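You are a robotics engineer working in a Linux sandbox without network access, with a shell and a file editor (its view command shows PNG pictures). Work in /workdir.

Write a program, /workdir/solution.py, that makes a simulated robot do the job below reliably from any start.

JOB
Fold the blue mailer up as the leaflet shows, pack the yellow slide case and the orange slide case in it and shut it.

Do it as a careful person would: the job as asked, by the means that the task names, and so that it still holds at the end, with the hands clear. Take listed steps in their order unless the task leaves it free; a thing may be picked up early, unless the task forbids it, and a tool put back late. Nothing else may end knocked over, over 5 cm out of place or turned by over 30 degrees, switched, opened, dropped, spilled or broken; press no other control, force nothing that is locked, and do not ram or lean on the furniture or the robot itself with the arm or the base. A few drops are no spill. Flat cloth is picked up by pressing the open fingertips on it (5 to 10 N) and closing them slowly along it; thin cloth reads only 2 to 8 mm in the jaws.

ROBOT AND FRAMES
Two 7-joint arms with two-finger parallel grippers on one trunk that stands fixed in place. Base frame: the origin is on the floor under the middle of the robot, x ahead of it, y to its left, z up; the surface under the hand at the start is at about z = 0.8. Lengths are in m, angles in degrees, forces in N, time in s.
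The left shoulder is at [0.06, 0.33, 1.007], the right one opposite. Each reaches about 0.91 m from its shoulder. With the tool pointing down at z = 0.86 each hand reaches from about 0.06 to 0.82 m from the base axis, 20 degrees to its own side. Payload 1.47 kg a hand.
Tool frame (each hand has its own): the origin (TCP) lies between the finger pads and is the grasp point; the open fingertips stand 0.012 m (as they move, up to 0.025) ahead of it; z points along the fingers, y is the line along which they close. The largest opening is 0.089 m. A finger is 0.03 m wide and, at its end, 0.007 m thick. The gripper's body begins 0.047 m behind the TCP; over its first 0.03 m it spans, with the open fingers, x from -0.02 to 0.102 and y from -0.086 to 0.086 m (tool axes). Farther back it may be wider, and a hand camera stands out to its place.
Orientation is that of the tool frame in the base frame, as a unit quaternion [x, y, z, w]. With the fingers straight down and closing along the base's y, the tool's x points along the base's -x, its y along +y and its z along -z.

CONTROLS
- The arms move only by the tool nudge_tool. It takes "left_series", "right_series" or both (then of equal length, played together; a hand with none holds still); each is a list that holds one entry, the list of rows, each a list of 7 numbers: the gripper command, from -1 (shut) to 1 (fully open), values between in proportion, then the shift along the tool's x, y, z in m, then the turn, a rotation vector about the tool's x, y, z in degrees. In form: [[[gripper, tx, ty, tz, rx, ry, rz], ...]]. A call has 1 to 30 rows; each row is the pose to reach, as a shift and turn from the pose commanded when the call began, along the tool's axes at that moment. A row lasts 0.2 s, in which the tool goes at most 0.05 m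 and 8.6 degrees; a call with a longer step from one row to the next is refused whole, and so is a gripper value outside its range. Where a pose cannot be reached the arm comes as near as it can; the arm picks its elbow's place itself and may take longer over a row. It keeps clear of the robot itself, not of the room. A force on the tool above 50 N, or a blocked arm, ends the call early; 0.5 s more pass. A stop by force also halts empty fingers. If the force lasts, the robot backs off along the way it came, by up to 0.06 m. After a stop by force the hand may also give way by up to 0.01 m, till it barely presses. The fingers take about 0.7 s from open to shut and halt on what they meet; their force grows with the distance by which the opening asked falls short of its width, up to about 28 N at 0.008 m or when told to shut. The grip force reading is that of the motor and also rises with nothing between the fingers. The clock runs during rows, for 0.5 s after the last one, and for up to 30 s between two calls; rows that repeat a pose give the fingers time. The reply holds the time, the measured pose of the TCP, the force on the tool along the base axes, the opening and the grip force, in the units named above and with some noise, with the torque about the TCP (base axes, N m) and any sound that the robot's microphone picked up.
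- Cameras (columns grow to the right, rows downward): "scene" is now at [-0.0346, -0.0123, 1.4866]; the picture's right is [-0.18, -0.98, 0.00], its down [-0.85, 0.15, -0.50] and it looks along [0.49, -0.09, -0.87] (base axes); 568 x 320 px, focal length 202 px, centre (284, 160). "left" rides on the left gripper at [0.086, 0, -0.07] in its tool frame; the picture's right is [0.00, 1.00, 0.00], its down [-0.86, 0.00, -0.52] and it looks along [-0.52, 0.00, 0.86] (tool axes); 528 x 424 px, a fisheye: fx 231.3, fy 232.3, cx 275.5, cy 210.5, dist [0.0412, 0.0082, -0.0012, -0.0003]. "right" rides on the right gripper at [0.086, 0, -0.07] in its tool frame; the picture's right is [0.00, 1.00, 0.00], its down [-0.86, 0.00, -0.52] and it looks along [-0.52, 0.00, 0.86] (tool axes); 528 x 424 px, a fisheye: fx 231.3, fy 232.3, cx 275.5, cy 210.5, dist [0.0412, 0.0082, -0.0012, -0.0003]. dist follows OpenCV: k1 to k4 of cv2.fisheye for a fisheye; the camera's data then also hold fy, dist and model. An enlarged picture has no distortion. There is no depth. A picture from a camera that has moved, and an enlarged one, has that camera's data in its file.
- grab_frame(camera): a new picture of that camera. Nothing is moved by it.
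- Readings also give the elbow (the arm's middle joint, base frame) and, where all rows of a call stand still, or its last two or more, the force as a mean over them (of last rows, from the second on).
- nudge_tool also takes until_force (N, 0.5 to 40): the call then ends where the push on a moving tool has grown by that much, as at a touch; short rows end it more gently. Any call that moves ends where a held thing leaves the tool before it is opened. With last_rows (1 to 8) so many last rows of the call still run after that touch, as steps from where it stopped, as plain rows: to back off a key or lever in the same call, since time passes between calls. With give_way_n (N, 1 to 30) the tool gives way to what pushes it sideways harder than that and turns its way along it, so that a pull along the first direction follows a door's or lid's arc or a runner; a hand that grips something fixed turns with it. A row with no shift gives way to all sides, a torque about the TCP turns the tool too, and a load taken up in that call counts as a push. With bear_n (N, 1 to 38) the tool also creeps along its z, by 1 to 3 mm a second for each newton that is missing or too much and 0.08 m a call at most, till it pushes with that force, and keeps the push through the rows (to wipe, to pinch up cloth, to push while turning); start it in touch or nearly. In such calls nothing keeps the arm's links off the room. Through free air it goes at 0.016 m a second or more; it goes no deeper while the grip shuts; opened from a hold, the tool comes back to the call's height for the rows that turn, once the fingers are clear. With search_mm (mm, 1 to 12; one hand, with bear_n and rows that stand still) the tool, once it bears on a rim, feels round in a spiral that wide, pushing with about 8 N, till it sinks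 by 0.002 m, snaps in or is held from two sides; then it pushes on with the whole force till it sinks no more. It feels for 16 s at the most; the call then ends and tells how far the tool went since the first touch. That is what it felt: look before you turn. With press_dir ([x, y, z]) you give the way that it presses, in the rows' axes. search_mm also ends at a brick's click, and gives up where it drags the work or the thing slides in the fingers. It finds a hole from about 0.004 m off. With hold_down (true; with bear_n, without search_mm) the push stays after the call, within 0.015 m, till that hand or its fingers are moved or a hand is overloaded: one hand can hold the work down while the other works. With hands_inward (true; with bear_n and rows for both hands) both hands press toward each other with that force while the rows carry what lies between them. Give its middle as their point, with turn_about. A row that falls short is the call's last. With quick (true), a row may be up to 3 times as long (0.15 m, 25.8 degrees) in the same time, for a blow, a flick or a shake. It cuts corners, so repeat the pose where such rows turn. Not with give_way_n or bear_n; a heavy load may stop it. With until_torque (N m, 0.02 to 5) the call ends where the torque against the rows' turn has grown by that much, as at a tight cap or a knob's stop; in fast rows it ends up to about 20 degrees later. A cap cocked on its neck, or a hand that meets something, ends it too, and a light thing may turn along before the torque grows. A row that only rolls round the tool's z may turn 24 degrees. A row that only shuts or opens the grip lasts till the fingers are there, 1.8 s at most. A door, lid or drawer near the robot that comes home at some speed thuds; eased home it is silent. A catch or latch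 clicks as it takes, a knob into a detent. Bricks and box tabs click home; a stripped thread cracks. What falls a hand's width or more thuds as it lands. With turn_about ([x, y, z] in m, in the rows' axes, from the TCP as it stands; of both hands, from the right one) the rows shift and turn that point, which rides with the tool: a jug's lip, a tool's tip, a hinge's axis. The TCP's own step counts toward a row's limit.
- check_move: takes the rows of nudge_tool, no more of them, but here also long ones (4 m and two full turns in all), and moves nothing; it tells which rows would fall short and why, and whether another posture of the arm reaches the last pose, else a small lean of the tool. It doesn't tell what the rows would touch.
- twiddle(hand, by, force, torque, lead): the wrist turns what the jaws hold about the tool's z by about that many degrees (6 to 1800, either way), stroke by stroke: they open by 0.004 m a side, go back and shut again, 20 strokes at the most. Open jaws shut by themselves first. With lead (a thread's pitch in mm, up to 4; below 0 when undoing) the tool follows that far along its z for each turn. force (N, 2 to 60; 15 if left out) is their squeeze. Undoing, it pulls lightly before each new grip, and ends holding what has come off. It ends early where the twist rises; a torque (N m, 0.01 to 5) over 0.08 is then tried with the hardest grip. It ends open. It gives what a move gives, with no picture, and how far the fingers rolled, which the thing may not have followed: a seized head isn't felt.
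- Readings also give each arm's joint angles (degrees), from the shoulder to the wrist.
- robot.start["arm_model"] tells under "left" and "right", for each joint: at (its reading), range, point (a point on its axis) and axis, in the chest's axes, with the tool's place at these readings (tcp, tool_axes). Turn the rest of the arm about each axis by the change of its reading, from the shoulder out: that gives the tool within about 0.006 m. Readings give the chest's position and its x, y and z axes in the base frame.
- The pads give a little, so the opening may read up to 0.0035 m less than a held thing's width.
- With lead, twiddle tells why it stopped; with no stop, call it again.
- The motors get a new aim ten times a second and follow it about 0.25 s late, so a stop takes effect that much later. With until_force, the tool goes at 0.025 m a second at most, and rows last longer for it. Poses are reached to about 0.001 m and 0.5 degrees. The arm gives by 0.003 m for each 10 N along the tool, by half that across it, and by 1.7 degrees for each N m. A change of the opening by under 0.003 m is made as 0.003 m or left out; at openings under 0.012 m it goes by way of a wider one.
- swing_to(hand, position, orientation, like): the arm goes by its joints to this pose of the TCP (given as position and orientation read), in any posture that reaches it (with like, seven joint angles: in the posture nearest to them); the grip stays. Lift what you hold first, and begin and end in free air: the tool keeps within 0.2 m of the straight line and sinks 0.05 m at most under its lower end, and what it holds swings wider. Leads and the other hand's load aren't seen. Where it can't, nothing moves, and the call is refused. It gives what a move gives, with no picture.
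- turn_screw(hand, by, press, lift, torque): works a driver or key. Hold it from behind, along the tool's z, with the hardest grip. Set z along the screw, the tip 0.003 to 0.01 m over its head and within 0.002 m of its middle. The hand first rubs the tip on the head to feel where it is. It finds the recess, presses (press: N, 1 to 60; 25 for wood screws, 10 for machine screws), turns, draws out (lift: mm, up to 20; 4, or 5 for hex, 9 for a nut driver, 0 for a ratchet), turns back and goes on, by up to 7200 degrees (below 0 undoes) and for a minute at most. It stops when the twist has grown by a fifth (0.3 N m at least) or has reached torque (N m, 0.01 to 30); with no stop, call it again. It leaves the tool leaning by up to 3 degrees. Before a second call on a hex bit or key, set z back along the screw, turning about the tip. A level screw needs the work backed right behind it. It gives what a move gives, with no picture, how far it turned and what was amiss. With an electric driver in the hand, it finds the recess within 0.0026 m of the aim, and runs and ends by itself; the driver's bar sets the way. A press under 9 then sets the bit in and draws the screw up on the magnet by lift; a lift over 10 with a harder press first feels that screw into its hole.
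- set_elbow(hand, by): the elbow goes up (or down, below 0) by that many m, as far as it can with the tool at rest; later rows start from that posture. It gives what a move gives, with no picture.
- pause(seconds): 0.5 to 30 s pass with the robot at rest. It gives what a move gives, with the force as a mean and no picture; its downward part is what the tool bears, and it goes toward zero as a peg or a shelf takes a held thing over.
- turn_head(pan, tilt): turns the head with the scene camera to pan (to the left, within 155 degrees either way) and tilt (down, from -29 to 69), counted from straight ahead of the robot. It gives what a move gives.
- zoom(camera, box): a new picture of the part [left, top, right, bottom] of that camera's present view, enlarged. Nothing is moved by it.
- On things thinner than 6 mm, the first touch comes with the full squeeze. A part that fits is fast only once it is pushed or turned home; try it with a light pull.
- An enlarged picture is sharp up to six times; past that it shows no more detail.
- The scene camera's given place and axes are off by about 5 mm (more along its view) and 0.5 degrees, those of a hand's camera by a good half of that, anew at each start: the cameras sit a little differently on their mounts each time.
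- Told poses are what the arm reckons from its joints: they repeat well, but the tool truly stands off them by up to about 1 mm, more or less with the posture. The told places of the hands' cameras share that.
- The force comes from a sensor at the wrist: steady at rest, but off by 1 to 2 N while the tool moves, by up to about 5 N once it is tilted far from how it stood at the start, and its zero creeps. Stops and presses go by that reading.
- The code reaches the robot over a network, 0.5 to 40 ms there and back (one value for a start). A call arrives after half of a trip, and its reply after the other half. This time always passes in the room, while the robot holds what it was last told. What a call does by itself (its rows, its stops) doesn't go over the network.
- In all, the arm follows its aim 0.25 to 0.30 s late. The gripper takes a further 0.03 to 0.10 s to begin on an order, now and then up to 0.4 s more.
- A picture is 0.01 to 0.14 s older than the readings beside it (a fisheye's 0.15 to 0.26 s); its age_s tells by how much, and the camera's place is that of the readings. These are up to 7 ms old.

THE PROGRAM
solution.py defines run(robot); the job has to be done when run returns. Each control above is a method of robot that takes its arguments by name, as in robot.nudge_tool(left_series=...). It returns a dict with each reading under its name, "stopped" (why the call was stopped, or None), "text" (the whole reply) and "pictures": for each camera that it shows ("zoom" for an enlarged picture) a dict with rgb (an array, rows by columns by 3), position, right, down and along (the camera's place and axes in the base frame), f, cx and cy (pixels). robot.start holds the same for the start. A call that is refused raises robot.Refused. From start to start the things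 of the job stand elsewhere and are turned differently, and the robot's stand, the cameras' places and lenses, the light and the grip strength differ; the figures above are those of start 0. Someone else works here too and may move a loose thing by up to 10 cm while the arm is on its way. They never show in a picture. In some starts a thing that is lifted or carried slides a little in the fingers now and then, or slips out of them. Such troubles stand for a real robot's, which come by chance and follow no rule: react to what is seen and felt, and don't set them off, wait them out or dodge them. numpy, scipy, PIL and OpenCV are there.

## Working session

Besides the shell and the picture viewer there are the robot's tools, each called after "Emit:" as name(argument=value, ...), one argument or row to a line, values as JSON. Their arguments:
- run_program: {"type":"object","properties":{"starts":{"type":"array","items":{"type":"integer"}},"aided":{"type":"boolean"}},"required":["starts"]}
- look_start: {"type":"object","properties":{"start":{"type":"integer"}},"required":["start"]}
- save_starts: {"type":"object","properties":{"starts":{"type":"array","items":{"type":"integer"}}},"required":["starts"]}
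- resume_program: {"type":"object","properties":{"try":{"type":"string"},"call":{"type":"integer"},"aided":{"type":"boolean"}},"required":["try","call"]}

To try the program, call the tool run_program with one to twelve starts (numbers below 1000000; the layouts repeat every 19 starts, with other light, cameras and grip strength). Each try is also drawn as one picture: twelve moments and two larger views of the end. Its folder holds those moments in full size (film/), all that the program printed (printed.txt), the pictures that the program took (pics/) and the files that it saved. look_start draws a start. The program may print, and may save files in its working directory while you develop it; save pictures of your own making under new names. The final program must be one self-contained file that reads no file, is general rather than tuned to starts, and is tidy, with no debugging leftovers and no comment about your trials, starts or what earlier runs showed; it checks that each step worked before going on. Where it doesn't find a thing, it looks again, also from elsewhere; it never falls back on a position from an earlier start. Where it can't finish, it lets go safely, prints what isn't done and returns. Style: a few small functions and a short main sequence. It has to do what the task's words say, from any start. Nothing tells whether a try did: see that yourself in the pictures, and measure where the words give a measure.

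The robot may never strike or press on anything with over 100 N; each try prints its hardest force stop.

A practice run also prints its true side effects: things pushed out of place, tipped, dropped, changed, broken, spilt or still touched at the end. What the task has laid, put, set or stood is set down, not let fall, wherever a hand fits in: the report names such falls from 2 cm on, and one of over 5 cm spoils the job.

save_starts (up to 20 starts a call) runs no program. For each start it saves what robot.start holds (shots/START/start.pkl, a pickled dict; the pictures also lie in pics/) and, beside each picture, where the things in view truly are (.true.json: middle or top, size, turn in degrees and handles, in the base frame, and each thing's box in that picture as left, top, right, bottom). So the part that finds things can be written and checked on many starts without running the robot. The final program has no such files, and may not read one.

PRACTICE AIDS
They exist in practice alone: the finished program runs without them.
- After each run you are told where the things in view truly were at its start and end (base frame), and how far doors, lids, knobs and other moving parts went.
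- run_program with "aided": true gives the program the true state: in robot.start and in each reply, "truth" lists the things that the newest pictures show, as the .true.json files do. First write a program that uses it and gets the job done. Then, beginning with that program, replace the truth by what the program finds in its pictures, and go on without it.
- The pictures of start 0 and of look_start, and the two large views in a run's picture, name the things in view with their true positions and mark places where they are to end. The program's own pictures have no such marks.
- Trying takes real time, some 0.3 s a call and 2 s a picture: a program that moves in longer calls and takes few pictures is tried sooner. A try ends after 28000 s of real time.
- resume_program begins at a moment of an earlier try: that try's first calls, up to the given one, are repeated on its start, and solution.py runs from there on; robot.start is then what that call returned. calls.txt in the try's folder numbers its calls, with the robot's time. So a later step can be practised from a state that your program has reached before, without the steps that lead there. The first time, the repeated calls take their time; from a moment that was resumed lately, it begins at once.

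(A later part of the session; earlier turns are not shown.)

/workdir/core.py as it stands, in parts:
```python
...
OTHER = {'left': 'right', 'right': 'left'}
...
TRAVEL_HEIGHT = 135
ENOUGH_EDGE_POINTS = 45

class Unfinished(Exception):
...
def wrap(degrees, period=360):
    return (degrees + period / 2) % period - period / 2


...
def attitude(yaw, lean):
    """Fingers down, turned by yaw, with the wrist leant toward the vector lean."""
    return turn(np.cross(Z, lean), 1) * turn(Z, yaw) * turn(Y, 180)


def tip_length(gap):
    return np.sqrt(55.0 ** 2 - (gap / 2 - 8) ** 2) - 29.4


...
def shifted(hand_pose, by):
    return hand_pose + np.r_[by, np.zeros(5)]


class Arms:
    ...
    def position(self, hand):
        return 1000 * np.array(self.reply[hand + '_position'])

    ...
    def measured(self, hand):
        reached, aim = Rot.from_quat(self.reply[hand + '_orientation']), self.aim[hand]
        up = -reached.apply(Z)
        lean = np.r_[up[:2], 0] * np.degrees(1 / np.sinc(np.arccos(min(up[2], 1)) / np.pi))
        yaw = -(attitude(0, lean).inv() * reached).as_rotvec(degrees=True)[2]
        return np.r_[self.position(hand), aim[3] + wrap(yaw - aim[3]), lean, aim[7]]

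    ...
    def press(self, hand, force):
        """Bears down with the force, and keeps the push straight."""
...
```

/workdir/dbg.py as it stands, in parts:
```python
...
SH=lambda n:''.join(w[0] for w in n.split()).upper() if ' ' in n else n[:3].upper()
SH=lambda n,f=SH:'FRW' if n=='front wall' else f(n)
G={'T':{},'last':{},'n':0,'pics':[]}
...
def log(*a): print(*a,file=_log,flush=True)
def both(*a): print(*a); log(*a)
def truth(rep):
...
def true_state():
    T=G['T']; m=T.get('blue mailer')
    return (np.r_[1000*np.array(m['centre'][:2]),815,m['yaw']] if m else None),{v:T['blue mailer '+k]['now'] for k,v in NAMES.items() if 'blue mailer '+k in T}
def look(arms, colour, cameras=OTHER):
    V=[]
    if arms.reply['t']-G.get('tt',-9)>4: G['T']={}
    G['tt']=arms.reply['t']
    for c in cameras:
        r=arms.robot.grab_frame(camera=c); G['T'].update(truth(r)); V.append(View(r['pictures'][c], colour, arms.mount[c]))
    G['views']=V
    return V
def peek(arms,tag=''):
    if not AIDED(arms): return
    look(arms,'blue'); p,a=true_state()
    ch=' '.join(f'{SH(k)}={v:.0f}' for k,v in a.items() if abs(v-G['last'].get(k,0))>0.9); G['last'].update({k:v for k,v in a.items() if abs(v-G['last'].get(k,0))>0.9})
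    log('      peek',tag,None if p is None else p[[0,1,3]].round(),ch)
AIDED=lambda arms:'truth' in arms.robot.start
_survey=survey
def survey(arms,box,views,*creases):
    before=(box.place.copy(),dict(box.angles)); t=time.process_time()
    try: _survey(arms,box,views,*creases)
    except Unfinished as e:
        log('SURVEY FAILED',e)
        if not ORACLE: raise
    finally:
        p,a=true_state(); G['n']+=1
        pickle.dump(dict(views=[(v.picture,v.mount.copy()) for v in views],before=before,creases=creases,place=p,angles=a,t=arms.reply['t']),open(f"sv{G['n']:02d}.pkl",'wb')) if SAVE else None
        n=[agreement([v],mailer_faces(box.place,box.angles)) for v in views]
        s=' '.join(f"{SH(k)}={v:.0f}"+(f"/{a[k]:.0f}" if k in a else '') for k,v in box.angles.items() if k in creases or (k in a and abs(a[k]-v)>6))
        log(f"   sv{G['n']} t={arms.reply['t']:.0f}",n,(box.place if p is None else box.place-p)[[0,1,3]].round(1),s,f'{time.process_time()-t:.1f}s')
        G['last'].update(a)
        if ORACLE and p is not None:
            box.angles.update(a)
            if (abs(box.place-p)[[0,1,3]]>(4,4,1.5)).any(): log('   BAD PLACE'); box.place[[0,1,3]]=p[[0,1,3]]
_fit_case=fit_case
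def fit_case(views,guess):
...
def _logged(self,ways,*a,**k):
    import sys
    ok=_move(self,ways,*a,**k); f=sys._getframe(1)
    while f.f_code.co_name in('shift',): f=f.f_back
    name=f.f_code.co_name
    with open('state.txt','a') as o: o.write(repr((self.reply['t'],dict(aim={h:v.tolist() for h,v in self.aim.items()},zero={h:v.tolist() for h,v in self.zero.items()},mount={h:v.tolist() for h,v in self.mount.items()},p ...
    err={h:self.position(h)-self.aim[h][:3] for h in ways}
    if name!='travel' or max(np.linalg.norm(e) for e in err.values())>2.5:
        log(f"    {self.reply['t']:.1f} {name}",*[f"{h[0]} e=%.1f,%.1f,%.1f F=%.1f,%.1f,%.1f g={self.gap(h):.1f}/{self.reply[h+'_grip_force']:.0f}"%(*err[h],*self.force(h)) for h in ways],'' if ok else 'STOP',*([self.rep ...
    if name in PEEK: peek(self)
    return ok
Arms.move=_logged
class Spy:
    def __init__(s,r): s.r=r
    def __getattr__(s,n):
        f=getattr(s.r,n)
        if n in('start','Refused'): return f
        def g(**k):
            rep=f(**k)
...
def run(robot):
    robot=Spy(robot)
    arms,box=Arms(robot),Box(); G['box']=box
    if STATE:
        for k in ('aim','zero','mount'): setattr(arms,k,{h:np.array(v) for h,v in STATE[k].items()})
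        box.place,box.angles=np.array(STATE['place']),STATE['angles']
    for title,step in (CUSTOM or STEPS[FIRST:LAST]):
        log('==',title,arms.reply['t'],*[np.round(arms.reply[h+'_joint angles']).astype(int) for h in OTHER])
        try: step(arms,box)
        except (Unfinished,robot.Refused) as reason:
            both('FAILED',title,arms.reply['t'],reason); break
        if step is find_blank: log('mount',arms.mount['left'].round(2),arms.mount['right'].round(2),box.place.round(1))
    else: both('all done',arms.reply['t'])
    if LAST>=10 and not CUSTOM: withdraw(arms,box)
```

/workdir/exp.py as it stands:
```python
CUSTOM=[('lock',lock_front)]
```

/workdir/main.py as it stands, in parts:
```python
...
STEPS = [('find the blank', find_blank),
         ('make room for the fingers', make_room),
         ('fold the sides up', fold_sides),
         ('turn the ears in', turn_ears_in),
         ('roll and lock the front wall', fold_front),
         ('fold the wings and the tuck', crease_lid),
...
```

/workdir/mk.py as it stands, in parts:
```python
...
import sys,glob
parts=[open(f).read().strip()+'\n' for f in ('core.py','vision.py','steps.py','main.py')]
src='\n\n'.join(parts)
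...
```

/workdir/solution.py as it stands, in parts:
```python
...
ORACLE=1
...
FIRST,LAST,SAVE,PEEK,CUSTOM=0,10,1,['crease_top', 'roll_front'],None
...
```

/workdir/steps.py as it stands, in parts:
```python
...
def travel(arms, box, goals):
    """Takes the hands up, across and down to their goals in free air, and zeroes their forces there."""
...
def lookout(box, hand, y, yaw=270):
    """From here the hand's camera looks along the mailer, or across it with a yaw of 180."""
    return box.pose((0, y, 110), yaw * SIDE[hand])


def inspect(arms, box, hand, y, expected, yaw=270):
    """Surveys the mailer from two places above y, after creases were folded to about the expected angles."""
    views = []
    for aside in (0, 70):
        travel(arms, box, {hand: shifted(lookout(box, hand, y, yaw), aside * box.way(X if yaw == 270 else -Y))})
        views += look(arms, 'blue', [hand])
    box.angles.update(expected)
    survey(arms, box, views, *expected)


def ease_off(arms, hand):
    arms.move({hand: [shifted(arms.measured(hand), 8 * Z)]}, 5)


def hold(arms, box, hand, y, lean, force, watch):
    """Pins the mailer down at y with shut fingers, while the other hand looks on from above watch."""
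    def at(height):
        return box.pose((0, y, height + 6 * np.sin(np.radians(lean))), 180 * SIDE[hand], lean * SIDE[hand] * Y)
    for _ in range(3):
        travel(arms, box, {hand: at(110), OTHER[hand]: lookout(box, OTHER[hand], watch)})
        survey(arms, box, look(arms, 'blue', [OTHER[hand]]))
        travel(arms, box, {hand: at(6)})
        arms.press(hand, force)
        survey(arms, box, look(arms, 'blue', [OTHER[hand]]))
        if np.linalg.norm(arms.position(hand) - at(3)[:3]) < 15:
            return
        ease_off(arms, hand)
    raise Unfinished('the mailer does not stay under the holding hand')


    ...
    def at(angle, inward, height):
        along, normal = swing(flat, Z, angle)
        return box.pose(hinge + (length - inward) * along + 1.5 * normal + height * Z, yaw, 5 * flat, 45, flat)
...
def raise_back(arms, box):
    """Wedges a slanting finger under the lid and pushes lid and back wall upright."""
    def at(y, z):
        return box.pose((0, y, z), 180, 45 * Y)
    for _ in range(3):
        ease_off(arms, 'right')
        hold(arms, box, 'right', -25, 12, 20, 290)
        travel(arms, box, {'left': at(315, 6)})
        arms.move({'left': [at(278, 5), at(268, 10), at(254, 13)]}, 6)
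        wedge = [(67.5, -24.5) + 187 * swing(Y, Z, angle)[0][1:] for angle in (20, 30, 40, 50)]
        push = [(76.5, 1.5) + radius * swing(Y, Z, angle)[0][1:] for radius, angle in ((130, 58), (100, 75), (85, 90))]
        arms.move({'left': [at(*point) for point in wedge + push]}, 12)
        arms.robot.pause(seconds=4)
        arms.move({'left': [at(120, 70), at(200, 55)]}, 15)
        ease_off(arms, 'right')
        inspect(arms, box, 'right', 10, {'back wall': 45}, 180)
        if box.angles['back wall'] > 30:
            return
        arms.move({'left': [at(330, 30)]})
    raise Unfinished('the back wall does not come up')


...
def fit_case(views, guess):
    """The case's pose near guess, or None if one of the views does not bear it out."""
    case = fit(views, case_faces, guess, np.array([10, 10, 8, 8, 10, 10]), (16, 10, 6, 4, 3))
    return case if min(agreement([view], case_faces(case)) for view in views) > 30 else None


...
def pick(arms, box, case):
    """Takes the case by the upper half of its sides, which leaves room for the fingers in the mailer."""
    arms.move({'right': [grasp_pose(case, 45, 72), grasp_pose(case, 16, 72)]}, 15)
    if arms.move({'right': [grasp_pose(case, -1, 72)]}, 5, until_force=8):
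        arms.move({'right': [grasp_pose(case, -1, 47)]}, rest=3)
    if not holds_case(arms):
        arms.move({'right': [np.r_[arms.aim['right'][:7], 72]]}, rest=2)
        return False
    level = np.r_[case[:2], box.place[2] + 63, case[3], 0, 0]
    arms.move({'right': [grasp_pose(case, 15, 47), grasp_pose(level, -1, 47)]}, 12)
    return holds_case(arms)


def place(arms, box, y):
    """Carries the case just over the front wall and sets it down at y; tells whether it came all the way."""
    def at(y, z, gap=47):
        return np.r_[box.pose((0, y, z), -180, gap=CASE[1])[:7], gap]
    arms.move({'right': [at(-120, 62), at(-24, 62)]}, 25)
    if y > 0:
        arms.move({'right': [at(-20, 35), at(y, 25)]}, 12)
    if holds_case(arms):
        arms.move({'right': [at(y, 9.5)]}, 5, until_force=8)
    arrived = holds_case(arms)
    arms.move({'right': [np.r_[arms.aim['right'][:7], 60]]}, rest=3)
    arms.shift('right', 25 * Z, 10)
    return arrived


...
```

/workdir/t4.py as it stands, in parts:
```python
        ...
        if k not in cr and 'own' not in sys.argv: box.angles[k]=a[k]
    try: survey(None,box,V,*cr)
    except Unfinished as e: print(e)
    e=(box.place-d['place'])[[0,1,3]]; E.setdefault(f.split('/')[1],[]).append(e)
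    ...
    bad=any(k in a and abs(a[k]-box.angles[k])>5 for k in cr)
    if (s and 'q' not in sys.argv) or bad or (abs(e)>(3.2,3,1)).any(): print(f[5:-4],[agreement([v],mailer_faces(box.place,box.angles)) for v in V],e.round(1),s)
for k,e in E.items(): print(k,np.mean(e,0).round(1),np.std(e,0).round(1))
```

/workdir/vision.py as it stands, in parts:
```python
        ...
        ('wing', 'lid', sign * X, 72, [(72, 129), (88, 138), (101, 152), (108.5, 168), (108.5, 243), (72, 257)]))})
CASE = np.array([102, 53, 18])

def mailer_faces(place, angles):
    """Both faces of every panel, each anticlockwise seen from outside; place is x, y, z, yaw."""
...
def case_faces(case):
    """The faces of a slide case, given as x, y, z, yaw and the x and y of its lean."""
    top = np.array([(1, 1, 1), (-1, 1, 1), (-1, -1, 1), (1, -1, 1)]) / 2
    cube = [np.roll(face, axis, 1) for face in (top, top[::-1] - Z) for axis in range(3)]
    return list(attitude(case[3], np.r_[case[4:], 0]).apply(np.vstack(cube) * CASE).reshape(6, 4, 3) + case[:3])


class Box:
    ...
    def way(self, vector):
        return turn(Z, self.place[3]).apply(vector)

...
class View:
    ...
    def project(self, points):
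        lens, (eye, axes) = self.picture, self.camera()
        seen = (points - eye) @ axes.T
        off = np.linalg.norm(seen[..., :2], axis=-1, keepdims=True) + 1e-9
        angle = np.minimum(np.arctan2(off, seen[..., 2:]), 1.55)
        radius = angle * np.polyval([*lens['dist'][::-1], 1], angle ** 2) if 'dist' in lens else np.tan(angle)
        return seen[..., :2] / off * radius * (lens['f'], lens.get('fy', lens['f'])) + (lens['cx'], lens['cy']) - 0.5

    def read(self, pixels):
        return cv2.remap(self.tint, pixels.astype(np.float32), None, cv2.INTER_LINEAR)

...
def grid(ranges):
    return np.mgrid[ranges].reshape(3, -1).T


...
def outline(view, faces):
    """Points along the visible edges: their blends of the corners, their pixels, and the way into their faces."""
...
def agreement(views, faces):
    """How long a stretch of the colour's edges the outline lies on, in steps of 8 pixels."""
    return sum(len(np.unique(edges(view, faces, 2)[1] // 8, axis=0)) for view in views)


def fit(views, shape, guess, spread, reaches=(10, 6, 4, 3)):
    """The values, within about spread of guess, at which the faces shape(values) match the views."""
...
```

```bash
cd /workdir
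python - <<'EOF'
v=open('vision.py').read()
v=v.replace("CASE = np.array([102, 53, 18])","CASE = np.array([103, 54, 17])")
i=v.index('def survey(')
v=v[:i]+'''def best_shift(view, faces):
    """The level shift that lays the outline best on the colour's edges, and how well it does."""
    blends, _, inward = outline(view, faces)
    shifts = grid(np.s_[-110:111:5, -110:111:5, 0:1])
    pixels = view.project(blends @ np.vstack(faces) + shifts[:, None])
    score = np.clip(view.read(pixels + 3 * inward) - view.read(pixels - 3 * inward), 0, 0.3).sum(1)
    return score.max(), shifts[score.argmax()].tolist()


def survey(box, views, *creases):
    """Measures the mailer's place and the named creases' angles; tells whether the views show the mailer."""
    def shape(values):
        return mailer_faces(values[:4], dict(zip(box.angles, values[4:])))

    def score(values):
        return agreement(views, shape(values)) / len(views)

    def refined(values, slide, reaches):
        play = [8 if name in creases else 0.7 * (angle > 20) for name, angle in box.angles.items()]
        return fit(views, shape, values, np.r_[slide, slide, 0, slide / 4, play], reaches)
    angles = list(box.angles.values())
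    (_, shift), yaw = max((best_shift(views[0], mailer_faces(box.place + (0, 0, 0, yaw), box.angles)), yaw)
                          for yaw in range(-20, 21, 4))
    kept, moved = (refined(np.r_[box.place + by, angles], 5, (10, 6, 4)) for by in (0, np.r_[shift, yaw]))
    values = moved if score(moved) > 1.2 * score(kept) else kept
    for name in creases:
        index = 4 + list(box.angles).index(name)
        trials = [np.r_[values[:index], angle, values[index + 1:]] for angle in range(-18, 121, 3)]
        values = max([values] + trials, key=lambda trial: score(trial) - abs(trial[index] - box.angles[name]) / 6)
    values = refined(values, 2, (6, 3))
    if score(values) < ENOUGH_EDGE_POINTS:
        return False
    box.place, box.angles = values[:4], dict(zip(box.angles, values[4:]))
    return True
'''
open('vision.py','w').write(v)
c=open('core.py').read().replace('ENOUGH_EDGE_POINTS = 45','ENOUGH_EDGE_POINTS = 38'); open('core.py','w').write(c)
s=open('steps.py').read()
s=s.replace('''    views = []
    for aside in (0, 70):
        travel(arms, box, {hand: shifted(lookout(box, hand, y, yaw), aside * box.way(X if yaw == 270 else -Y))})
        views += look(arms, 'blue', [hand])
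    box.angles.update(expected)
    survey(arms, box, views, *expected)
''','''    box.angles.update(expected)
    for higher in (0, 110):
        views = []
        for aside in (0 * X, 70 * box.way(X if yaw == 270 else -Y)):
            travel(arms, box, {hand: shifted(lookout(box, hand, y, yaw), aside + higher * Z)})
            views += look(arms, 'blue', [hand])
        if survey(box, views, *expected):
            return
    raise Unfinished('the mailer is not to be seen')
''')
s=s.replace('''        survey(arms, box, look(arms, 'blue', [OTHER[hand]]))
        travel(arms, box, {hand: at(6)})
        arms.press(hand, force)
        survey(arms, box, look(arms, 'blue', [OTHER[hand]]))
        if np.linalg.norm(arms.position(hand) - at(3)[:3]) < 15:
            return
''','''        if not survey(box, look(arms, 'blue', [OTHER[hand]])):
            inspect(arms, box, OTHER[hand], watch, {})
        travel(arms, box, {hand: at(6)})
        arms.press(hand, force)
        if survey(box, look(arms, 'blue', [OTHER[hand]])) and np.linalg.norm(arms.position(hand) - at(3)[:3]) < 15:
            return
''')
s=s.replace("hold(arms, box, 'right', -25, 12, 20, 290)","hold(arms, box, 'right', -25, 12, 20, 200)")
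s=s.replace("    return case if min(agreement([view], case_faces(case)) for view in views) > 30 else None","    return case if agreement(views[-1:], case_faces(case)) > 30 else None")
s=s.replace("or None if one of the views does not bear it out.","or None if the last view does not bear it out.")
s=s.replace("box.place[2] + 63, case[3]","box.place[2] + 75, case[3]").replace("[at(-120, 62), at(-24, 62)]","[at(-125, 74), at(-24, 74)]")
open('steps.py','w').write(s)
d=open('dbg.py').read()
a=d.index('def survey('); b=d.index('_fit_case=')
d=d[:a]+'''def survey(box,views,*creases):
    before=(box.place.copy(),dict(box.angles)); t=time.process_time(); now=G['arms'].reply['t']
    ok=_survey(box,views,*creases)
    p,a=true_state(); G['n']+=1
    pickle.dump(dict(views=[(v.picture,v.mount.copy()) for v in views],before=before,creases=creases,place=p,angles=a,t=now),open(f"sv{G['n']:02d}.pkl",'wb')) if SAVE else None
    n=[agreement([v],mailer_faces(box.place,box.angles)) for v in views]
    s=' '.join(f"{SH(k)}={v:.0f}"+(f"/{a[k]:.0f}" if k in a else '') for k,v in box.angles.items() if k in creases or (k in a and abs(a[k]-v)>(14 if k.endswith(' ear') else 6)))
    log(f"   sv{G['n']} t={now:.0f}",n,(box.place if p is None else box.place-p)[[0,1,3]].round(1),s,'' if ok else 'NOT SEEN',f'{time.process_time()-t:.1f}s')
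    if (abs(box.place-before[0])>10).any(): log('   MOVED',(box.place-before[0]).round())
    if p is not None and (abs(box.place-p)[[0,1,3]]>(6,4,2)).any(): log('   BAD PLACE')
    G['last'].update(a)
    if ORACLE and p is not None: box.angles.update(a)
    return ok
'''+d[b:]
d=d.replace("G['box']=box","G['box']=box; G['arms']=arms")
d=d.replace("def both(*a)","np.set_printoptions(suppress=True)\ndef both(*a)")
d=d.replace('''    if name in PEEK: peek(self)
''','''    if name in PEEK: peek(self)
    if name in('pick','place','carry') and 'case' in PEEK and AIDED(self):
        V=look(self,'blue',['right']); G['n']+=1; hand=self.measured('right'); R=attitude(hand[3],hand[4:7]); tips=hand[:3]+tip_length(54)*R.apply(Z)
        T={k:v for k,v in G['T'].items() if 'slide case' in k}
        if T:
            k,t=min(T.items(),key=lambda t:np.linalg.norm(1000*np.array(t[1]['centre'])-tips))
            log('      case',G['n'],k[0],R.inv().apply(1000*np.array(t['centre'])-tips).round(),round(wrap(t['yaw']-hand[3],180)),t['tilt'])
            pickle.dump(dict(views=[(v.picture,v.mount.copy()) for v in V],hand=hand,truth=T),open(f"ih{G['n']:02d}.pkl",'wb'))
''')
open('dbg.py','w').write(d)
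t=open('t4.py').read()
t=t.replace("""    try: survey(None,box,V,*cr)
    except Unfinished as e: print(e)""","""    if 'shift' in sys.argv: box.place=box.place+np.random.uniform(-1,1,4)*(70,70,0,12)
    if not survey(box,V,*cr): print('NOT SEEN')""").replace("(3.2,3,1)","(5,3.5,1.6)")
open('t4.py','w').write(t)
open('exp.py','w').write('''
CUSTOM=[STEPS[0],STEPS[7],STEPS[8]]
''')
EOF
python mk.py peek=case custom=exp.py; time python t4.py 038_start14,038_start3,038_start12 q own
```

```text
038_start12/sv19 [167, 126] [-0.5  0.7  0. ] BW=46/41 LID=0/6
038_start14/sv06 [149, 129] [ 0.4 -3.7  0.1] NBE=86/87 FBE=85/85 FFE=-17/-8
038_start14/sv28 [74, 58] [-2.2 -8.4  1.1] BW=44/69
038_start3/sv11 [105, 88] [-0.3 -0.6  0. ] FRW=80/90
038_start3/sv30 [94, 55] [-7.  -7.3  0.1] BW=70/86 LID=6/80 TUC=45/88
038_start12 [-0.1  0.5 -0.4] [0.9 0.8 0.3]
038_start14 [-0.2 -1.1 -0.1] [1.2 2.  0.5]
038_start3 [-0.4  0.6  0.1] [1.5 1.8 0.3]
real	2m32.695s
user	2m28.826s
sys	0m12.842s
```

Emit:
run_program(
  starts=[38,21,28,56,46,20,34,36,25,32],
  aided=true,
)

```text
start 38: the program ran to its end; ended at 91 s after 83 calls; force stops 0; side effects: none; picture: runs/039_start38/film.png
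truly, at the start (base frame, m): blue mailer middle [0.33, 0.018, 0.816], turned 0.0 degrees; yellow slide case middle [0.262, -0.24, 0.824], turned 0.0 degrees; blue mailer inside top [0.33, 0.02, 0.818], turned 0.0 degrees; orange slide case middle [0.396, -0.299, 0.823], turned 24.0 degrees; mailer leaflet middle [0.58, 0.045, 0.933], turned -90.0 degrees; blue mailer right side middle [0.429, 0.018, 0.816], turned to -0.0 degrees (shut 90.0, open 0.0); blue mailer right back ear middle [0.429, 0.117, 0.816], turned to 0.0 degrees (shut 90.0, open 0.0); blue mailer back wall middle [0.33, 0.118, 0.816], turned to -0.0 degrees (shut 90.0, open 0.0); packing board middle [0.33, 0.045, 0.807], turned -90.0 degrees; blue mailer right front ear middle [0.429, -0.083, 0.816], turned to -0.0 degrees (shut 90.0, open 0.0); blue mailer front wall middle [0.33, -0.081, 0.816], turned to -0.0 degrees (shut 90.0, open 0.0); blue mailer right lid wing middle [0.419, 0.215, 0.816], turned to 0.0 degrees (shut 90.0, open 0.0); blue mailer left side middle [0.231, 0.018, 0.816], turned to -0.0 degrees (shut 90.0, open 0.0); blue mailer lid middle [0.33, 0.212, 0.816], turned to 0.0 degrees (shut 90.0, open 0.0); blue mailer left back ear middle [0.231, 0.117, 0.816], turned to 0.0 degrees (shut 90.0, open 0.0); blue mailer wall top middle [0.33, -0.107, 0.816], turned to 0.0 degrees (shut 90.0, open 0.0)
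truly, at the end (base frame, m): blue mailer middle [0.33, 0.018, 0.816], turned 0.0 degrees; yellow slide case middle [0.331, 0.064, 0.827], turned 0.0 degrees; blue mailer inside top [0.33, 0.02, 0.818], turned 0.0 degrees; orange slide case middle [0.33, -0.005, 0.827], turned 0.0 degrees; blue mailer lid middle [0.33, 0.212, 0.816], turned to -0.0 degrees (shut 90.0, open 0.0); blue mailer lid flap middle [0.33, 0.301, 0.816], turned to 0.0 degrees (shut 90.0, open 0.0); packing board middle [0.33, 0.045, 0.807], turned -90.0 degrees; blue mailer right lid wing middle [0.419, 0.215, 0.816], turned to 0.0 degrees (shut 90.0, open 0.0); blue mailer back wall middle [0.33, 0.118, 0.816], turned to 0.0 degrees (shut 90.0, open 0.0); blue mailer left side middle [0.231, 0.018, 0.817], turned to 0.0 degrees (shut 90.0, open 0.0); blue mailer right side middle [0.429, 0.018, 0.817], turned to 0.0 degrees (shut 90.0, open 0.0); blue mailer front wall middle [0.33, -0.081, 0.817], turned to 0.1 degrees (shut 90.0, open 0.0); blue mailer left lid wing middle [0.241, 0.215, 0.816], turned to 0.0 degrees (shut 90.0, open 0.0); blue mailer wall top middle [0.33, -0.107, 0.817], turned to -0.0 degrees (shut 90.0, open 0.0); blue mailer left back ear middle [0.231, 0.117, 0.817], turned to 0.0 degrees (shut 90.0, open 0.0); blue mailer right back ear middle [0.429, 0.117, 0.817], turned to 0.0 degrees (shut 90.0, open 0.0)
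truly, parts that move: blue mailer right side turns from 90 (shut) to 0 (open) degrees: -0 at the start, -0 to -0 on the way, 0 at the end; blue mailer right back ear turns from 90 (shut) to 0 (open) degrees: 0 at the start, 0 to 0 on the way, 0 at the end; blue mailer back wall turns from 90 (shut) to 0 (open) degrees: -0 at the start, -0 to -0 on the way, 0 at the end; blue mailer right front ear turns from 90 (shut) to 0 (open) degrees: -0 at the start, -0 to -0 on the way, 0 at the end; blue mailer front wall turns from 90 (shut) to 0 (open) degrees: -0 at the start, -0 to 0.1 on the way, 0.1 at the end; blue mailer right lid wing turns from 90 (shut) to 0 (open) degrees: 0 at the start, 0 to 0 on the way, 0 at the end; blue mailer left side turns from 90 (shut) to 0 (open) degrees: -0 at the start, -0 to -0 on the way, 0 at the end; blue mailer lid turns from 90 (shut) to 0 (open) degrees: 0 at the start, 0 to 0 on the way, -0 at the end
all done 91.2

start 21: the program ran to its end; ended at 99 s after 84 calls; force stops 0; side effects: none; picture: runs/039_start21/film.png
truly, at the start (base frame, m): blue mailer middle [0.473, 0.167, 0.816], turned 0.0 degrees; yellow slide case middle [0.421, -0.11, 0.824], turned -92.0 degrees; blue mailer inside top [0.473, 0.168, 0.818], turned 0.0 degrees; orange slide case middle [0.537, -0.156, 0.822], turned 51.0 degrees; blue mailer left back ear middle [0.373, 0.265, 0.816], turned to 0.0 degrees (shut 90.0, open 0.0); blue mailer left side middle [0.374, 0.166, 0.816], turned to 0.0 degrees (shut 90.0, open 0.0); blue mailer back wall middle [0.472, 0.266, 0.816], turned to -0.0 degrees (shut 90.0, open 0.0); packing board middle [0.473, 0.193, 0.807], turned -90.0 degrees; blue mailer left lid wing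 middle [0.382, 0.362, 0.816], turned to 0.0 degrees (shut 90.0, open 0.0); blue mailer lid middle [0.472, 0.36, 0.816], turned to 0.0 degrees (shut 90.0, open 0.0); blue mailer left front ear middle [0.374, 0.064, 0.816], turned to -0.0 degrees (shut 90.0, open 0.0); blue mailer front wall middle [0.473, 0.067, 0.816], turned to -0.0 degrees (shut 90.0, open 0.0); blue mailer right back ear middle [0.571, 0.266, 0.816], turned to 0.0 degrees (shut 90.0, open 0.0); blue mailer right side middle [0.572, 0.167, 0.816], turned to 0.0 degrees (shut 90.0, open 0.0); blue mailer wall top middle [0.474, 0.041, 0.816], turned to 0.0 degrees (shut 90.0, open 0.0); blue mailer right lid wing middle [0.561, 0.363, 0.816], turned to 0.0 degrees (shut 90.0, open 0.0)
truly, at the end (base frame, m): blue mailer middle [0.473, 0.167, 0.816], turned 0.0 degrees; yellow slide case middle [0.472, 0.211, 0.827], turned -179.0 degrees; blue mailer inside top [0.473, 0.168, 0.818], turned 0.0 degrees; orange slide case middle [0.47, 0.143, 0.827], turned 1.0 degrees; blue mailer lid middle [0.472, 0.36, 0.816], turned to -0.0 degrees (shut 90.0, open 0.0); blue mailer lid flap middle [0.471, 0.449, 0.816], turned to 0.0 degrees (shut 90.0, open 0.0); packing board middle [0.473, 0.193, 0.807], turned -90.0 degrees; blue mailer right lid wing middle [0.561, 0.363, 0.816], turned to -0.0 degrees (shut 90.0, open 0.0); blue mailer left lid wing middle [0.382, 0.362, 0.816], turned to 0.0 degrees (shut 90.0, open 0.0); blue mailer front wall middle [0.473, 0.067, 0.817], turned to 0.1 degrees (shut 90.0, open 0.0); blue mailer left side middle [0.374, 0.166, 0.817], turned to 0.0 degrees (shut 90.0, open 0.0); blue mailer right side middle [0.572, 0.167, 0.817], turned to 0.0 degrees (shut 90.0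, open 0.0); blue mailer back wall middle [0.472, 0.266, 0.816], turned to 0.0 degrees (shut 90.0, open 0.0); blue mailer wall top middle [0.474, 0.041, 0.817], turned to -0.0 degrees (shut 90.0, open 0.0); blue mailer left back ear middle [0.373, 0.265, 0.817], turned to 0.0 degrees (shut 90.0, open 0.0); blue mailer right back ear middle [0.571, 0.266, 0.817], turned to 0.0 degrees (shut 90.0, open 0.0)
truly, parts that move: blue mailer left back ear turns from 90 (shut) to 0 (open) degrees: 0 at the start, 0 to 0 on the way, 0 at the end; blue mailer left side turns from 90 (shut) to 0 (open) degrees: 0 at the start, 0 to 0 on the way, 0 at the end; blue mailer back wall turns from 90 (shut) to 0 (open) degrees: -0 at the start, -0 to -0 on the way, 0 at the end; blue mailer left lid wing turns from 90 (shut) to 0 (open) degrees: 0 at the start, 0 to 0 on the way, 0 at the end; blue mailer lid turns from 90 (shut) to 0 (open) degrees: 0 at the start, 0 to 0 on the way, -0 at the end; blue mailer left front ear turns from 90 (shut) to 0 (open) degrees: -0 at the start, -0 to -0 on the way, 0 at the end; blue mailer front wall turns from 90 (shut) to 0 (open) degrees: -0 at the start, -0 to 0.1 on the way, 0.1 at the end; blue mailer right back ear turns from 90 (shut) to 0 (open) degrees: 0 at the start, 0 to 0 on the way, 0 at the end
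all done 99.0

start 28: the program ran to its end; ended at 52 s after 43 calls; force stops 0; side effects: none; picture: runs/039_start28/film.png
truly, at the start (base frame, m): blue mailer middle [0.38, 0.168, 0.816], turned 0.0 degrees; yellow slide case middle [0.313, -0.122, 0.824], turned 82.0 degrees; blue mailer inside top [0.38, 0.17, 0.818], turned 0.0 degrees; orange slide case middle [0.436, -0.152, 0.822], turned -19.0 degrees; blue mailer back wall middle [0.38, 0.268, 0.816], turned to -0.0 degrees (shut 90.0, open 0.0); packing board middle [0.38, 0.195, 0.807], turned -90.0 degrees; blue mailer right back ear middle [0.479, 0.267, 0.816], turned to 0.0 degrees (shut 90.0, open 0.0); blue mailer left back ear middle [0.281, 0.267, 0.816], turned to 0.0 degrees (shut 90.0, open 0.0); blue mailer lid middle [0.38, 0.362, 0.816], turned to 0.0 degrees (shut 90.0, open 0.0); blue mailer right side middle [0.479, 0.168, 0.816], turned to 0.0 degrees (shut 90.0, open 0.0); blue mailer inner wall middle [0.38, 0.018, 0.816], turned to 0.0 degrees (shut 90.0, open 0.0); blue mailer right lid wing middle [0.469, 0.364, 0.816], turned to 0.0 degrees (shut 90.0, open 0.0); blue mailer left side middle [0.281, 0.168, 0.816], turned to 0.0 degrees (shut 90.0, open 0.0); blue mailer left lid wing middle [0.291, 0.364, 0.816], turned to 0.0 degrees (shut 90.0, open 0.0); blue mailer wall top middle [0.38, 0.043, 0.816], turned to 0.0 degrees (shut 90.0, open 0.0); mailer leaflet middle [0.63, 0.195, 0.933], turned -90.0 degrees
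truly, at the end (base frame, m): blue mailer middle [0.38, 0.168, 0.816], turned 0.0 degrees; yellow slide case middle [0.313, -0.122, 0.824], turned 83.0 degrees; blue mailer inside top [0.38, 0.17, 0.818], turned 0.0 degrees; orange slide case middle [0.436, -0.152, 0.822], turned -19.0 degrees; blue mailer lid middle [0.38, 0.362, 0.816], turned to -0.0 degrees (shut 90.0, open 0.0); blue mailer lid flap middle [0.38, 0.451, 0.816], turned to 0.0 degrees (shut 90.0, open 0.0); blue mailer right lid wing middle [0.469, 0.364, 0.816], turned to 0.0 degrees (shut 90.0, open 0.0); blue mailer left lid wing middle [0.291, 0.364, 0.816], turned to 0.0 degrees (shut 90.0, open 0.0); blue mailer back wall middle [0.38, 0.268, 0.816], turned to -0.0 degrees (shut 90.0, open 0.0); blue mailer right back ear middle [0.479, 0.267, 0.816], turned to 0.0 degrees (shut 90.0, open 0.0); blue mailer inner wall middle [0.38, 0.018, 0.816], turned to -0.0 degrees (shut 90.0, open 0.0); blue mailer left back ear middle [0.281, 0.267, 0.816], turned to 0.0 degrees (shut 90.0, open 0.0); blue mailer wall top middle [0.38, 0.043, 0.816], turned to -0.0 degrees (shut 90.0, open 0.0); blue mailer front wall middle [0.38, 0.069, 0.816], turned to 0.0 degrees (shut 90.0, open 0.0); packing board middle [0.38, 0.195, 0.807], turned -90.0 degrees; blue mailer right front ear middle [0.479, 0.067, 0.816], turned to 0.0 degrees (shut 90.0, open 0.0)
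truly, parts that move: blue mailer back wall turns from 90 (shut) to 0 (open) degrees: -0 at the start, -0 to -0 on the way, -0 at the end; blue mailer right back ear turns from 90 (shut) to 0 (open) degrees: 0 at the start, 0 to 0 on the way, 0 at the end; blue mailer left back ear turns from 90 (shut) to 0 (open) degrees: 0 at the start, 0 to 0 on the way, 0 at the end; blue mailer lid turns from 90 (shut) to 0 (open) degrees: 0 at the start, 0 to 0 on the way, -0 at the end; blue mailer right side turns from 90 (shut) to 0 (open) degrees: 0 at the start, 0 to 0 on the way, -0 at the end; blue mailer inner wall turns from 90 (shut) to 0 (open) degrees: 0 at the start, 0 to 0 on the way, -0 at the end; blue mailer right lid wing turns from 90 (shut) to 0 (open) degrees: 0 at the start, 0 to 0 on the way, 0 at the end; blue mailer left side turns from 90 (shut) to 0 (open) degrees: 0 at the start, 0 to 0 on the way, 0 at the end
FAILED pack the yellow slide case 51.6 the yellow slide case is not to be found

start 56: the program ran to its end; ended at 94 s after 84 calls; force stops 0; side effects: none; picture: runs/039_start56/film.png
truly, at the start (base frame, m): blue mailer middle [0.48, 0.168, 0.816], turned 0.0 degrees; yellow slide case middle [0.425, -0.156, 0.82], turned -180.0 degrees; blue mailer inside top [0.48, 0.17, 0.818], turned 0.0 degrees; orange slide case middle [0.542, -0.073, 0.824], turned 58.0 degrees; blue mailer left back ear middle [0.381, 0.267, 0.816], turned to 0.0 degrees (shut 90.0, open 0.0); blue mailer left side middle [0.381, 0.168, 0.816], turned to 0.0 degrees (shut 90.0, open 0.0); blue mailer back wall middle [0.48, 0.268, 0.816], turned to -0.0 degrees (shut 90.0, open 0.0); packing board middle [0.48, 0.195, 0.807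], turned -90.0 degrees; blue mailer left lid wing middle [0.391, 0.365, 0.816], turned to 0.0 degrees (shut 90.0, open 0.0); blue mailer lid middle [0.48, 0.362, 0.816], turned to 0.0 degrees (shut 90.0, open 0.0); blue mailer left front ear middle [0.381, 0.067, 0.816], turned to -0.0 degrees (shut 90.0, open 0.0); blue mailer right back ear middle [0.579, 0.267, 0.816], turned to 0.0 degrees (shut 90.0, open 0.0); blue mailer front wall middle [0.48, 0.069, 0.816], turned to -0.0 degrees (shut 90.0, open 0.0); blue mailer right side middle [0.579, 0.169, 0.816], turned to 0.0 degrees (shut 90.0, open 0.0); blue mailer right lid wing middle [0.569, 0.365, 0.816], turned to 0.0 degrees (shut 90.0, open 0.0); blue mailer wall top middle [0.48, 0.043, 0.816], turned to 0.0 degrees (shut 90.0, open 0.0)
truly, at the end (base frame, m): blue mailer middle [0.48, 0.168, 0.816], turned 0.0 degrees; yellow slide case middle [0.481, 0.212, 0.827], turned -180.0 degrees; blue mailer inside top [0.48, 0.17, 0.818], turned 0.0 degrees; orange slide case middle [0.483, 0.145, 0.827], turned 0.0 degrees; blue mailer lid middle [0.48, 0.362, 0.816], turned to -0.0 degrees (shut 90.0, open 0.0); blue mailer lid flap middle [0.48, 0.451, 0.816], turned to 0.0 degrees (shut 90.0, open 0.0); packing board middle [0.48, 0.195, 0.807], turned -90.0 degrees; blue mailer right lid wing middle [0.569, 0.365, 0.816], turned to 0.0 degrees (shut 90.0, open 0.0); blue mailer left lid wing middle [0.391, 0.365, 0.816], turned to 0.0 degrees (shut 90.0, open 0.0); blue mailer front wall middle [0.48, 0.069, 0.817], turned to 0.0 degrees (shut 90.0, open 0.0); blue mailer right side middle [0.579, 0.169, 0.817], turned to 0.0 degrees (shut 90.0, open 0.0); blue mailer left side middle [0.381, 0.168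, 0.817], turned to 0.0 degrees (shut 90.0, open 0.0); blue mailer back wall middle [0.48, 0.268, 0.816], turned to 0.0 degrees (shut 90.0, open 0.0); blue mailer wall top middle [0.48, 0.043, 0.817], turned to -0.0 degrees (shut 90.0, open 0.0); blue mailer right back ear middle [0.579, 0.267, 0.817], turned to 0.0 degrees (shut 90.0, open 0.0); blue mailer right front ear middle [0.579, 0.067, 0.817], turned to 0.0 degrees (shut 90.0, open 0.0)
truly, parts that move: blue mailer left back ear turns from 90 (shut) to 0 (open) degrees: 0 at the start, 0 to 0 on the way, 0 at the end; blue mailer left side turns from 90 (shut) to 0 (open) degrees: 0 at the start, 0 to 0 on the way, 0 at the end; blue mailer back wall turns from 90 (shut) to 0 (open) degrees: -0 at the start, -0 to -0 on the way, 0 at the end; blue mailer left lid wing turns from 90 (shut) to 0 (open) degrees: 0 at the start, 0 to 0 on the way, 0 at the end; blue mailer lid turns from 90 (shut) to 0 (open) degrees: 0 at the start, 0 to 0 on the way, -0 at the end; blue mailer left front ear turns from 90 (shut) to 0 (open) degrees: -0 at the start, -0 to -0 on the way, 0 at the end; blue mailer right back ear turns from 90 (shut) to 0 (open) degrees: 0 at the start, 0 to 0 on the way, 0 at the end; blue mailer front wall turns from 90 (shut) to 0 (open) degrees: -0 at the start, -0 to -0 on the way, 0 at the end
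all done 93.8

start 46: the program ran to its end; ended at 88 s after 82 calls; force stops 0; side effects: none; picture: runs/039_start46/film.png
truly, at the start (base frame, m): blue mailer middle [0.38, 0.118, 0.816], turned 0.0 degrees; yellow slide case middle [0.333, -0.092, 0.824], turned -1.0 degrees; blue mailer inside top [0.38, 0.12, 0.818], turned 0.0 degrees; orange slide case middle [0.446, -0.172, 0.824], turned -172.0 degrees; blue mailer back wall middle [0.38, 0.218, 0.816], turned to -0.0 degrees (shut 90.0, open 0.0); blue mailer right back ear middle [0.479, 0.217, 0.816], turned to 0.0 degrees (shut 90.0, open 0.0); blue mailer right side middle [0.479, 0.118, 0.816], turned to 0.0 degrees (shut 90.0, open 0.0); packing board middle [0.38, 0.145, 0.807], turned -90.0 degrees; blue mailer inner wall middle [0.38, -0.032, 0.816], turned to 0.0 degrees (shut 90.0, open 0.0); mailer leaflet middle [0.63, 0.145, 0.933], turned -90.0 degrees; blue mailer wall top middle [0.38, -0.007, 0.816], turned to 0.0 degrees (shut 90.0, open 0.0); blue mailer front wall middle [0.38, 0.019, 0.816], turned to -0.0 degrees (shut 90.0, open 0.0); blue mailer lid middle [0.38, 0.312, 0.816], turned to 0.0 degrees (shut 90.0, open 0.0); blue mailer right lid wing middle [0.469, 0.315, 0.816], turned to 0.0 degrees (shut 90.0, open 0.0); blue mailer left back ear middle [0.281, 0.217, 0.816], turned to 0.0 degrees (shut 90.0, open 0.0); blue mailer left side middle [0.281, 0.118, 0.816], turned to 0.0 degrees (shut 90.0, open 0.0)
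truly, at the end (base frame, m): blue mailer middle [0.38, 0.118, 0.816], turned 0.0 degrees; yellow slide case middle [0.38, 0.16, 0.827], turned 0.0 degrees; blue mailer inside top [0.38, 0.12, 0.818], turned 0.0 degrees; orange slide case middle [0.379, 0.094, 0.827], turned -180.0 degrees; blue mailer lid middle [0.38, 0.312, 0.817], turned to -0.0 degrees (shut 90.0, open 0.0); blue mailer lid flap middle [0.38, 0.401, 0.816], turned to 0.0 degrees (shut 90.0, open 0.0); packing board middle [0.38, 0.145, 0.807], turned -90.0 degrees; blue mailer left lid wing middle [0.291, 0.315, 0.817], turned to -0.0 degrees (shut 90.0, open 0.0); blue mailer right lid wing middle [0.469, 0.315, 0.817], turned to 0.0 degrees (shut 90.0, open 0.0); blue mailer front wall middle [0.38, 0.019, 0.817], turned to 0.0 degrees (shut 90.0, open 0.0); blue mailer right side middle [0.479, 0.119, 0.817], turned to 0.0 degrees (shut 90.0, open 0.0); blue mailer left side middle [0.281, 0.118, 0.817], turned to 0.0 degrees (shut 90.0, open 0.0); blue mailer back wall middle [0.38, 0.218, 0.816], turned to 0.0 degrees (shut 90.0, open 0.0); blue mailer wall top middle [0.38, -0.007, 0.817], turned to -0.0 degrees (shut 90.0, open 0.0); blue mailer right back ear middle [0.479, 0.217, 0.817], turned to 0.0 degrees (shut 90.0, open 0.0); blue mailer right front ear middle [0.479, 0.017, 0.817], turned to 0.0 degrees (shut 90.0, open 0.0)
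truly, parts that move: blue mailer back wall turns from 90 (shut) to 0 (open) degrees: -0 at the start, -0 to -0 on the way, 0 at the end; blue mailer right back ear turns from 90 (shut) to 0 (open) degrees: 0 at the start, 0 to 0 on the way, 0 at the end; blue mailer right side turns from 90 (shut) to 0 (open) degrees: 0 at the start, 0 to 0 on the way, 0 at the end; blue mailer inner wall turns from 90 (shut) to 0 (open) degrees: 0 at the start, 0 to 0 on the way, -0 at the end; blue mailer wall top turns from 90 (shut) to 0 (open) degrees: 0 at the start, 0 to 0 on the way, -0 at the end; blue mailer front wall turns from 90 (shut) to 0 (open) degrees: -0 at the start, -0 to -0 on the way, 0 at the end; blue mailer lid turns from 90 (shut) to 0 (open) degrees: 0 at the start, 0 to 0 on the way, -0 at the end; blue mailer right lid wing turns from 90 (shut) to 0 (open) degrees: 0 at the start, 0 to 0 on the way, 0 at the end
all done 88.2

start 20: the program ran to its end; ended at 88 s after 82 calls; force stops 0; side effects: none; picture: runs/039_start20/film.png
truly, at the start (base frame, m): blue mailer middle [0.317, 0.115, 0.816], turned 0.0 degrees; yellow slide case middle [0.235, -0.147, 0.824], turned -84.0 degrees; blue mailer inside top [0.317, 0.117, 0.818], turned 0.0 degrees; orange slide case middle [0.385, -0.133, 0.824], turned -15.0 degrees; blue mailer back wall middle [0.316, 0.215, 0.816], turned to -0.0 degrees (shut 90.0, open 0.0); blue mailer inner wall middle [0.317, -0.035, 0.816], turned to 0.0 degrees (shut 90.0, open 0.0); blue mailer right back ear middle [0.415, 0.214, 0.816], turned to 0.0 degrees (shut 90.0, open 0.0); packing board middle [0.317, 0.142, 0.807], turned -90.0 degrees; blue mailer wall top middle [0.317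, -0.01, 0.816], turned to 0.0 degrees (shut 90.0, open 0.0); blue mailer right side middle [0.416, 0.116, 0.816], turned to 0.0 degrees (shut 90.0, open 0.0); blue mailer lid middle [0.316, 0.309, 0.816], turned to 0.0 degrees (shut 90.0, open 0.0); blue mailer left back ear middle [0.217, 0.214, 0.816], turned to 0.0 degrees (shut 90.0, open 0.0); blue mailer front wall middle [0.317, 0.016, 0.816], turned to -0.0 degrees (shut 90.0, open 0.0); blue mailer right front ear middle [0.416, 0.014, 0.816], turned to -0.0 degrees (shut 90.0, open 0.0); blue mailer right lid wing middle [0.405, 0.312, 0.816], turned to 0.0 degrees (shut 90.0, open 0.0); mailer leaflet middle [0.58, 0.145, 0.933], turned -90.0 degrees
truly, at the end (base frame, m): blue mailer middle [0.317, 0.115, 0.816], turned 0.0 degrees; yellow slide case middle [0.318, 0.157, 0.827], turned 0.0 degrees; blue mailer inside top [0.317, 0.117, 0.818], turned 0.0 degrees; orange slide case middle [0.316, 0.091, 0.827], turned 0.0 degrees; blue mailer lid middle [0.316, 0.309, 0.817], turned to -0.0 degrees (shut 90.0, open 0.0); blue mailer lid flap middle [0.316, 0.398, 0.816], turned to 0.0 degrees (shut 90.0, open 0.0); packing board middle [0.317, 0.142, 0.807], turned -90.0 degrees; blue mailer right lid wing middle [0.405, 0.312, 0.817], turned to 0.0 degrees (shut 90.0, open 0.0); blue mailer right side middle [0.416, 0.116, 0.817], turned to 0.0 degrees (shut 90.0, open 0.0); blue mailer front wall middle [0.317, 0.016, 0.817], turned to 0.0 degrees (shut 90.0, open 0.0); blue mailer back wall middle [0.316, 0.215, 0.817], turned to 0.0 degrees (shut 90.0, open 0.0); blue mailer left side middle [0.217, 0.115, 0.817], turned to 0.0 degrees (shut 90.0, open 0.0); blue mailer left lid wing middle [0.227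, 0.311, 0.817], turned to -0.0 degrees (shut 90.0, open 0.0); blue mailer wall top middle [0.317, -0.01, 0.817], turned to -0.0 degrees (shut 90.0, open 0.0); blue mailer right back ear middle [0.415, 0.214, 0.817], turned to 0.0 degrees (shut 90.0, open 0.0); blue mailer left back ear middle [0.217, 0.214, 0.817], turned to 0.0 degrees (shut 90.0, open 0.0)
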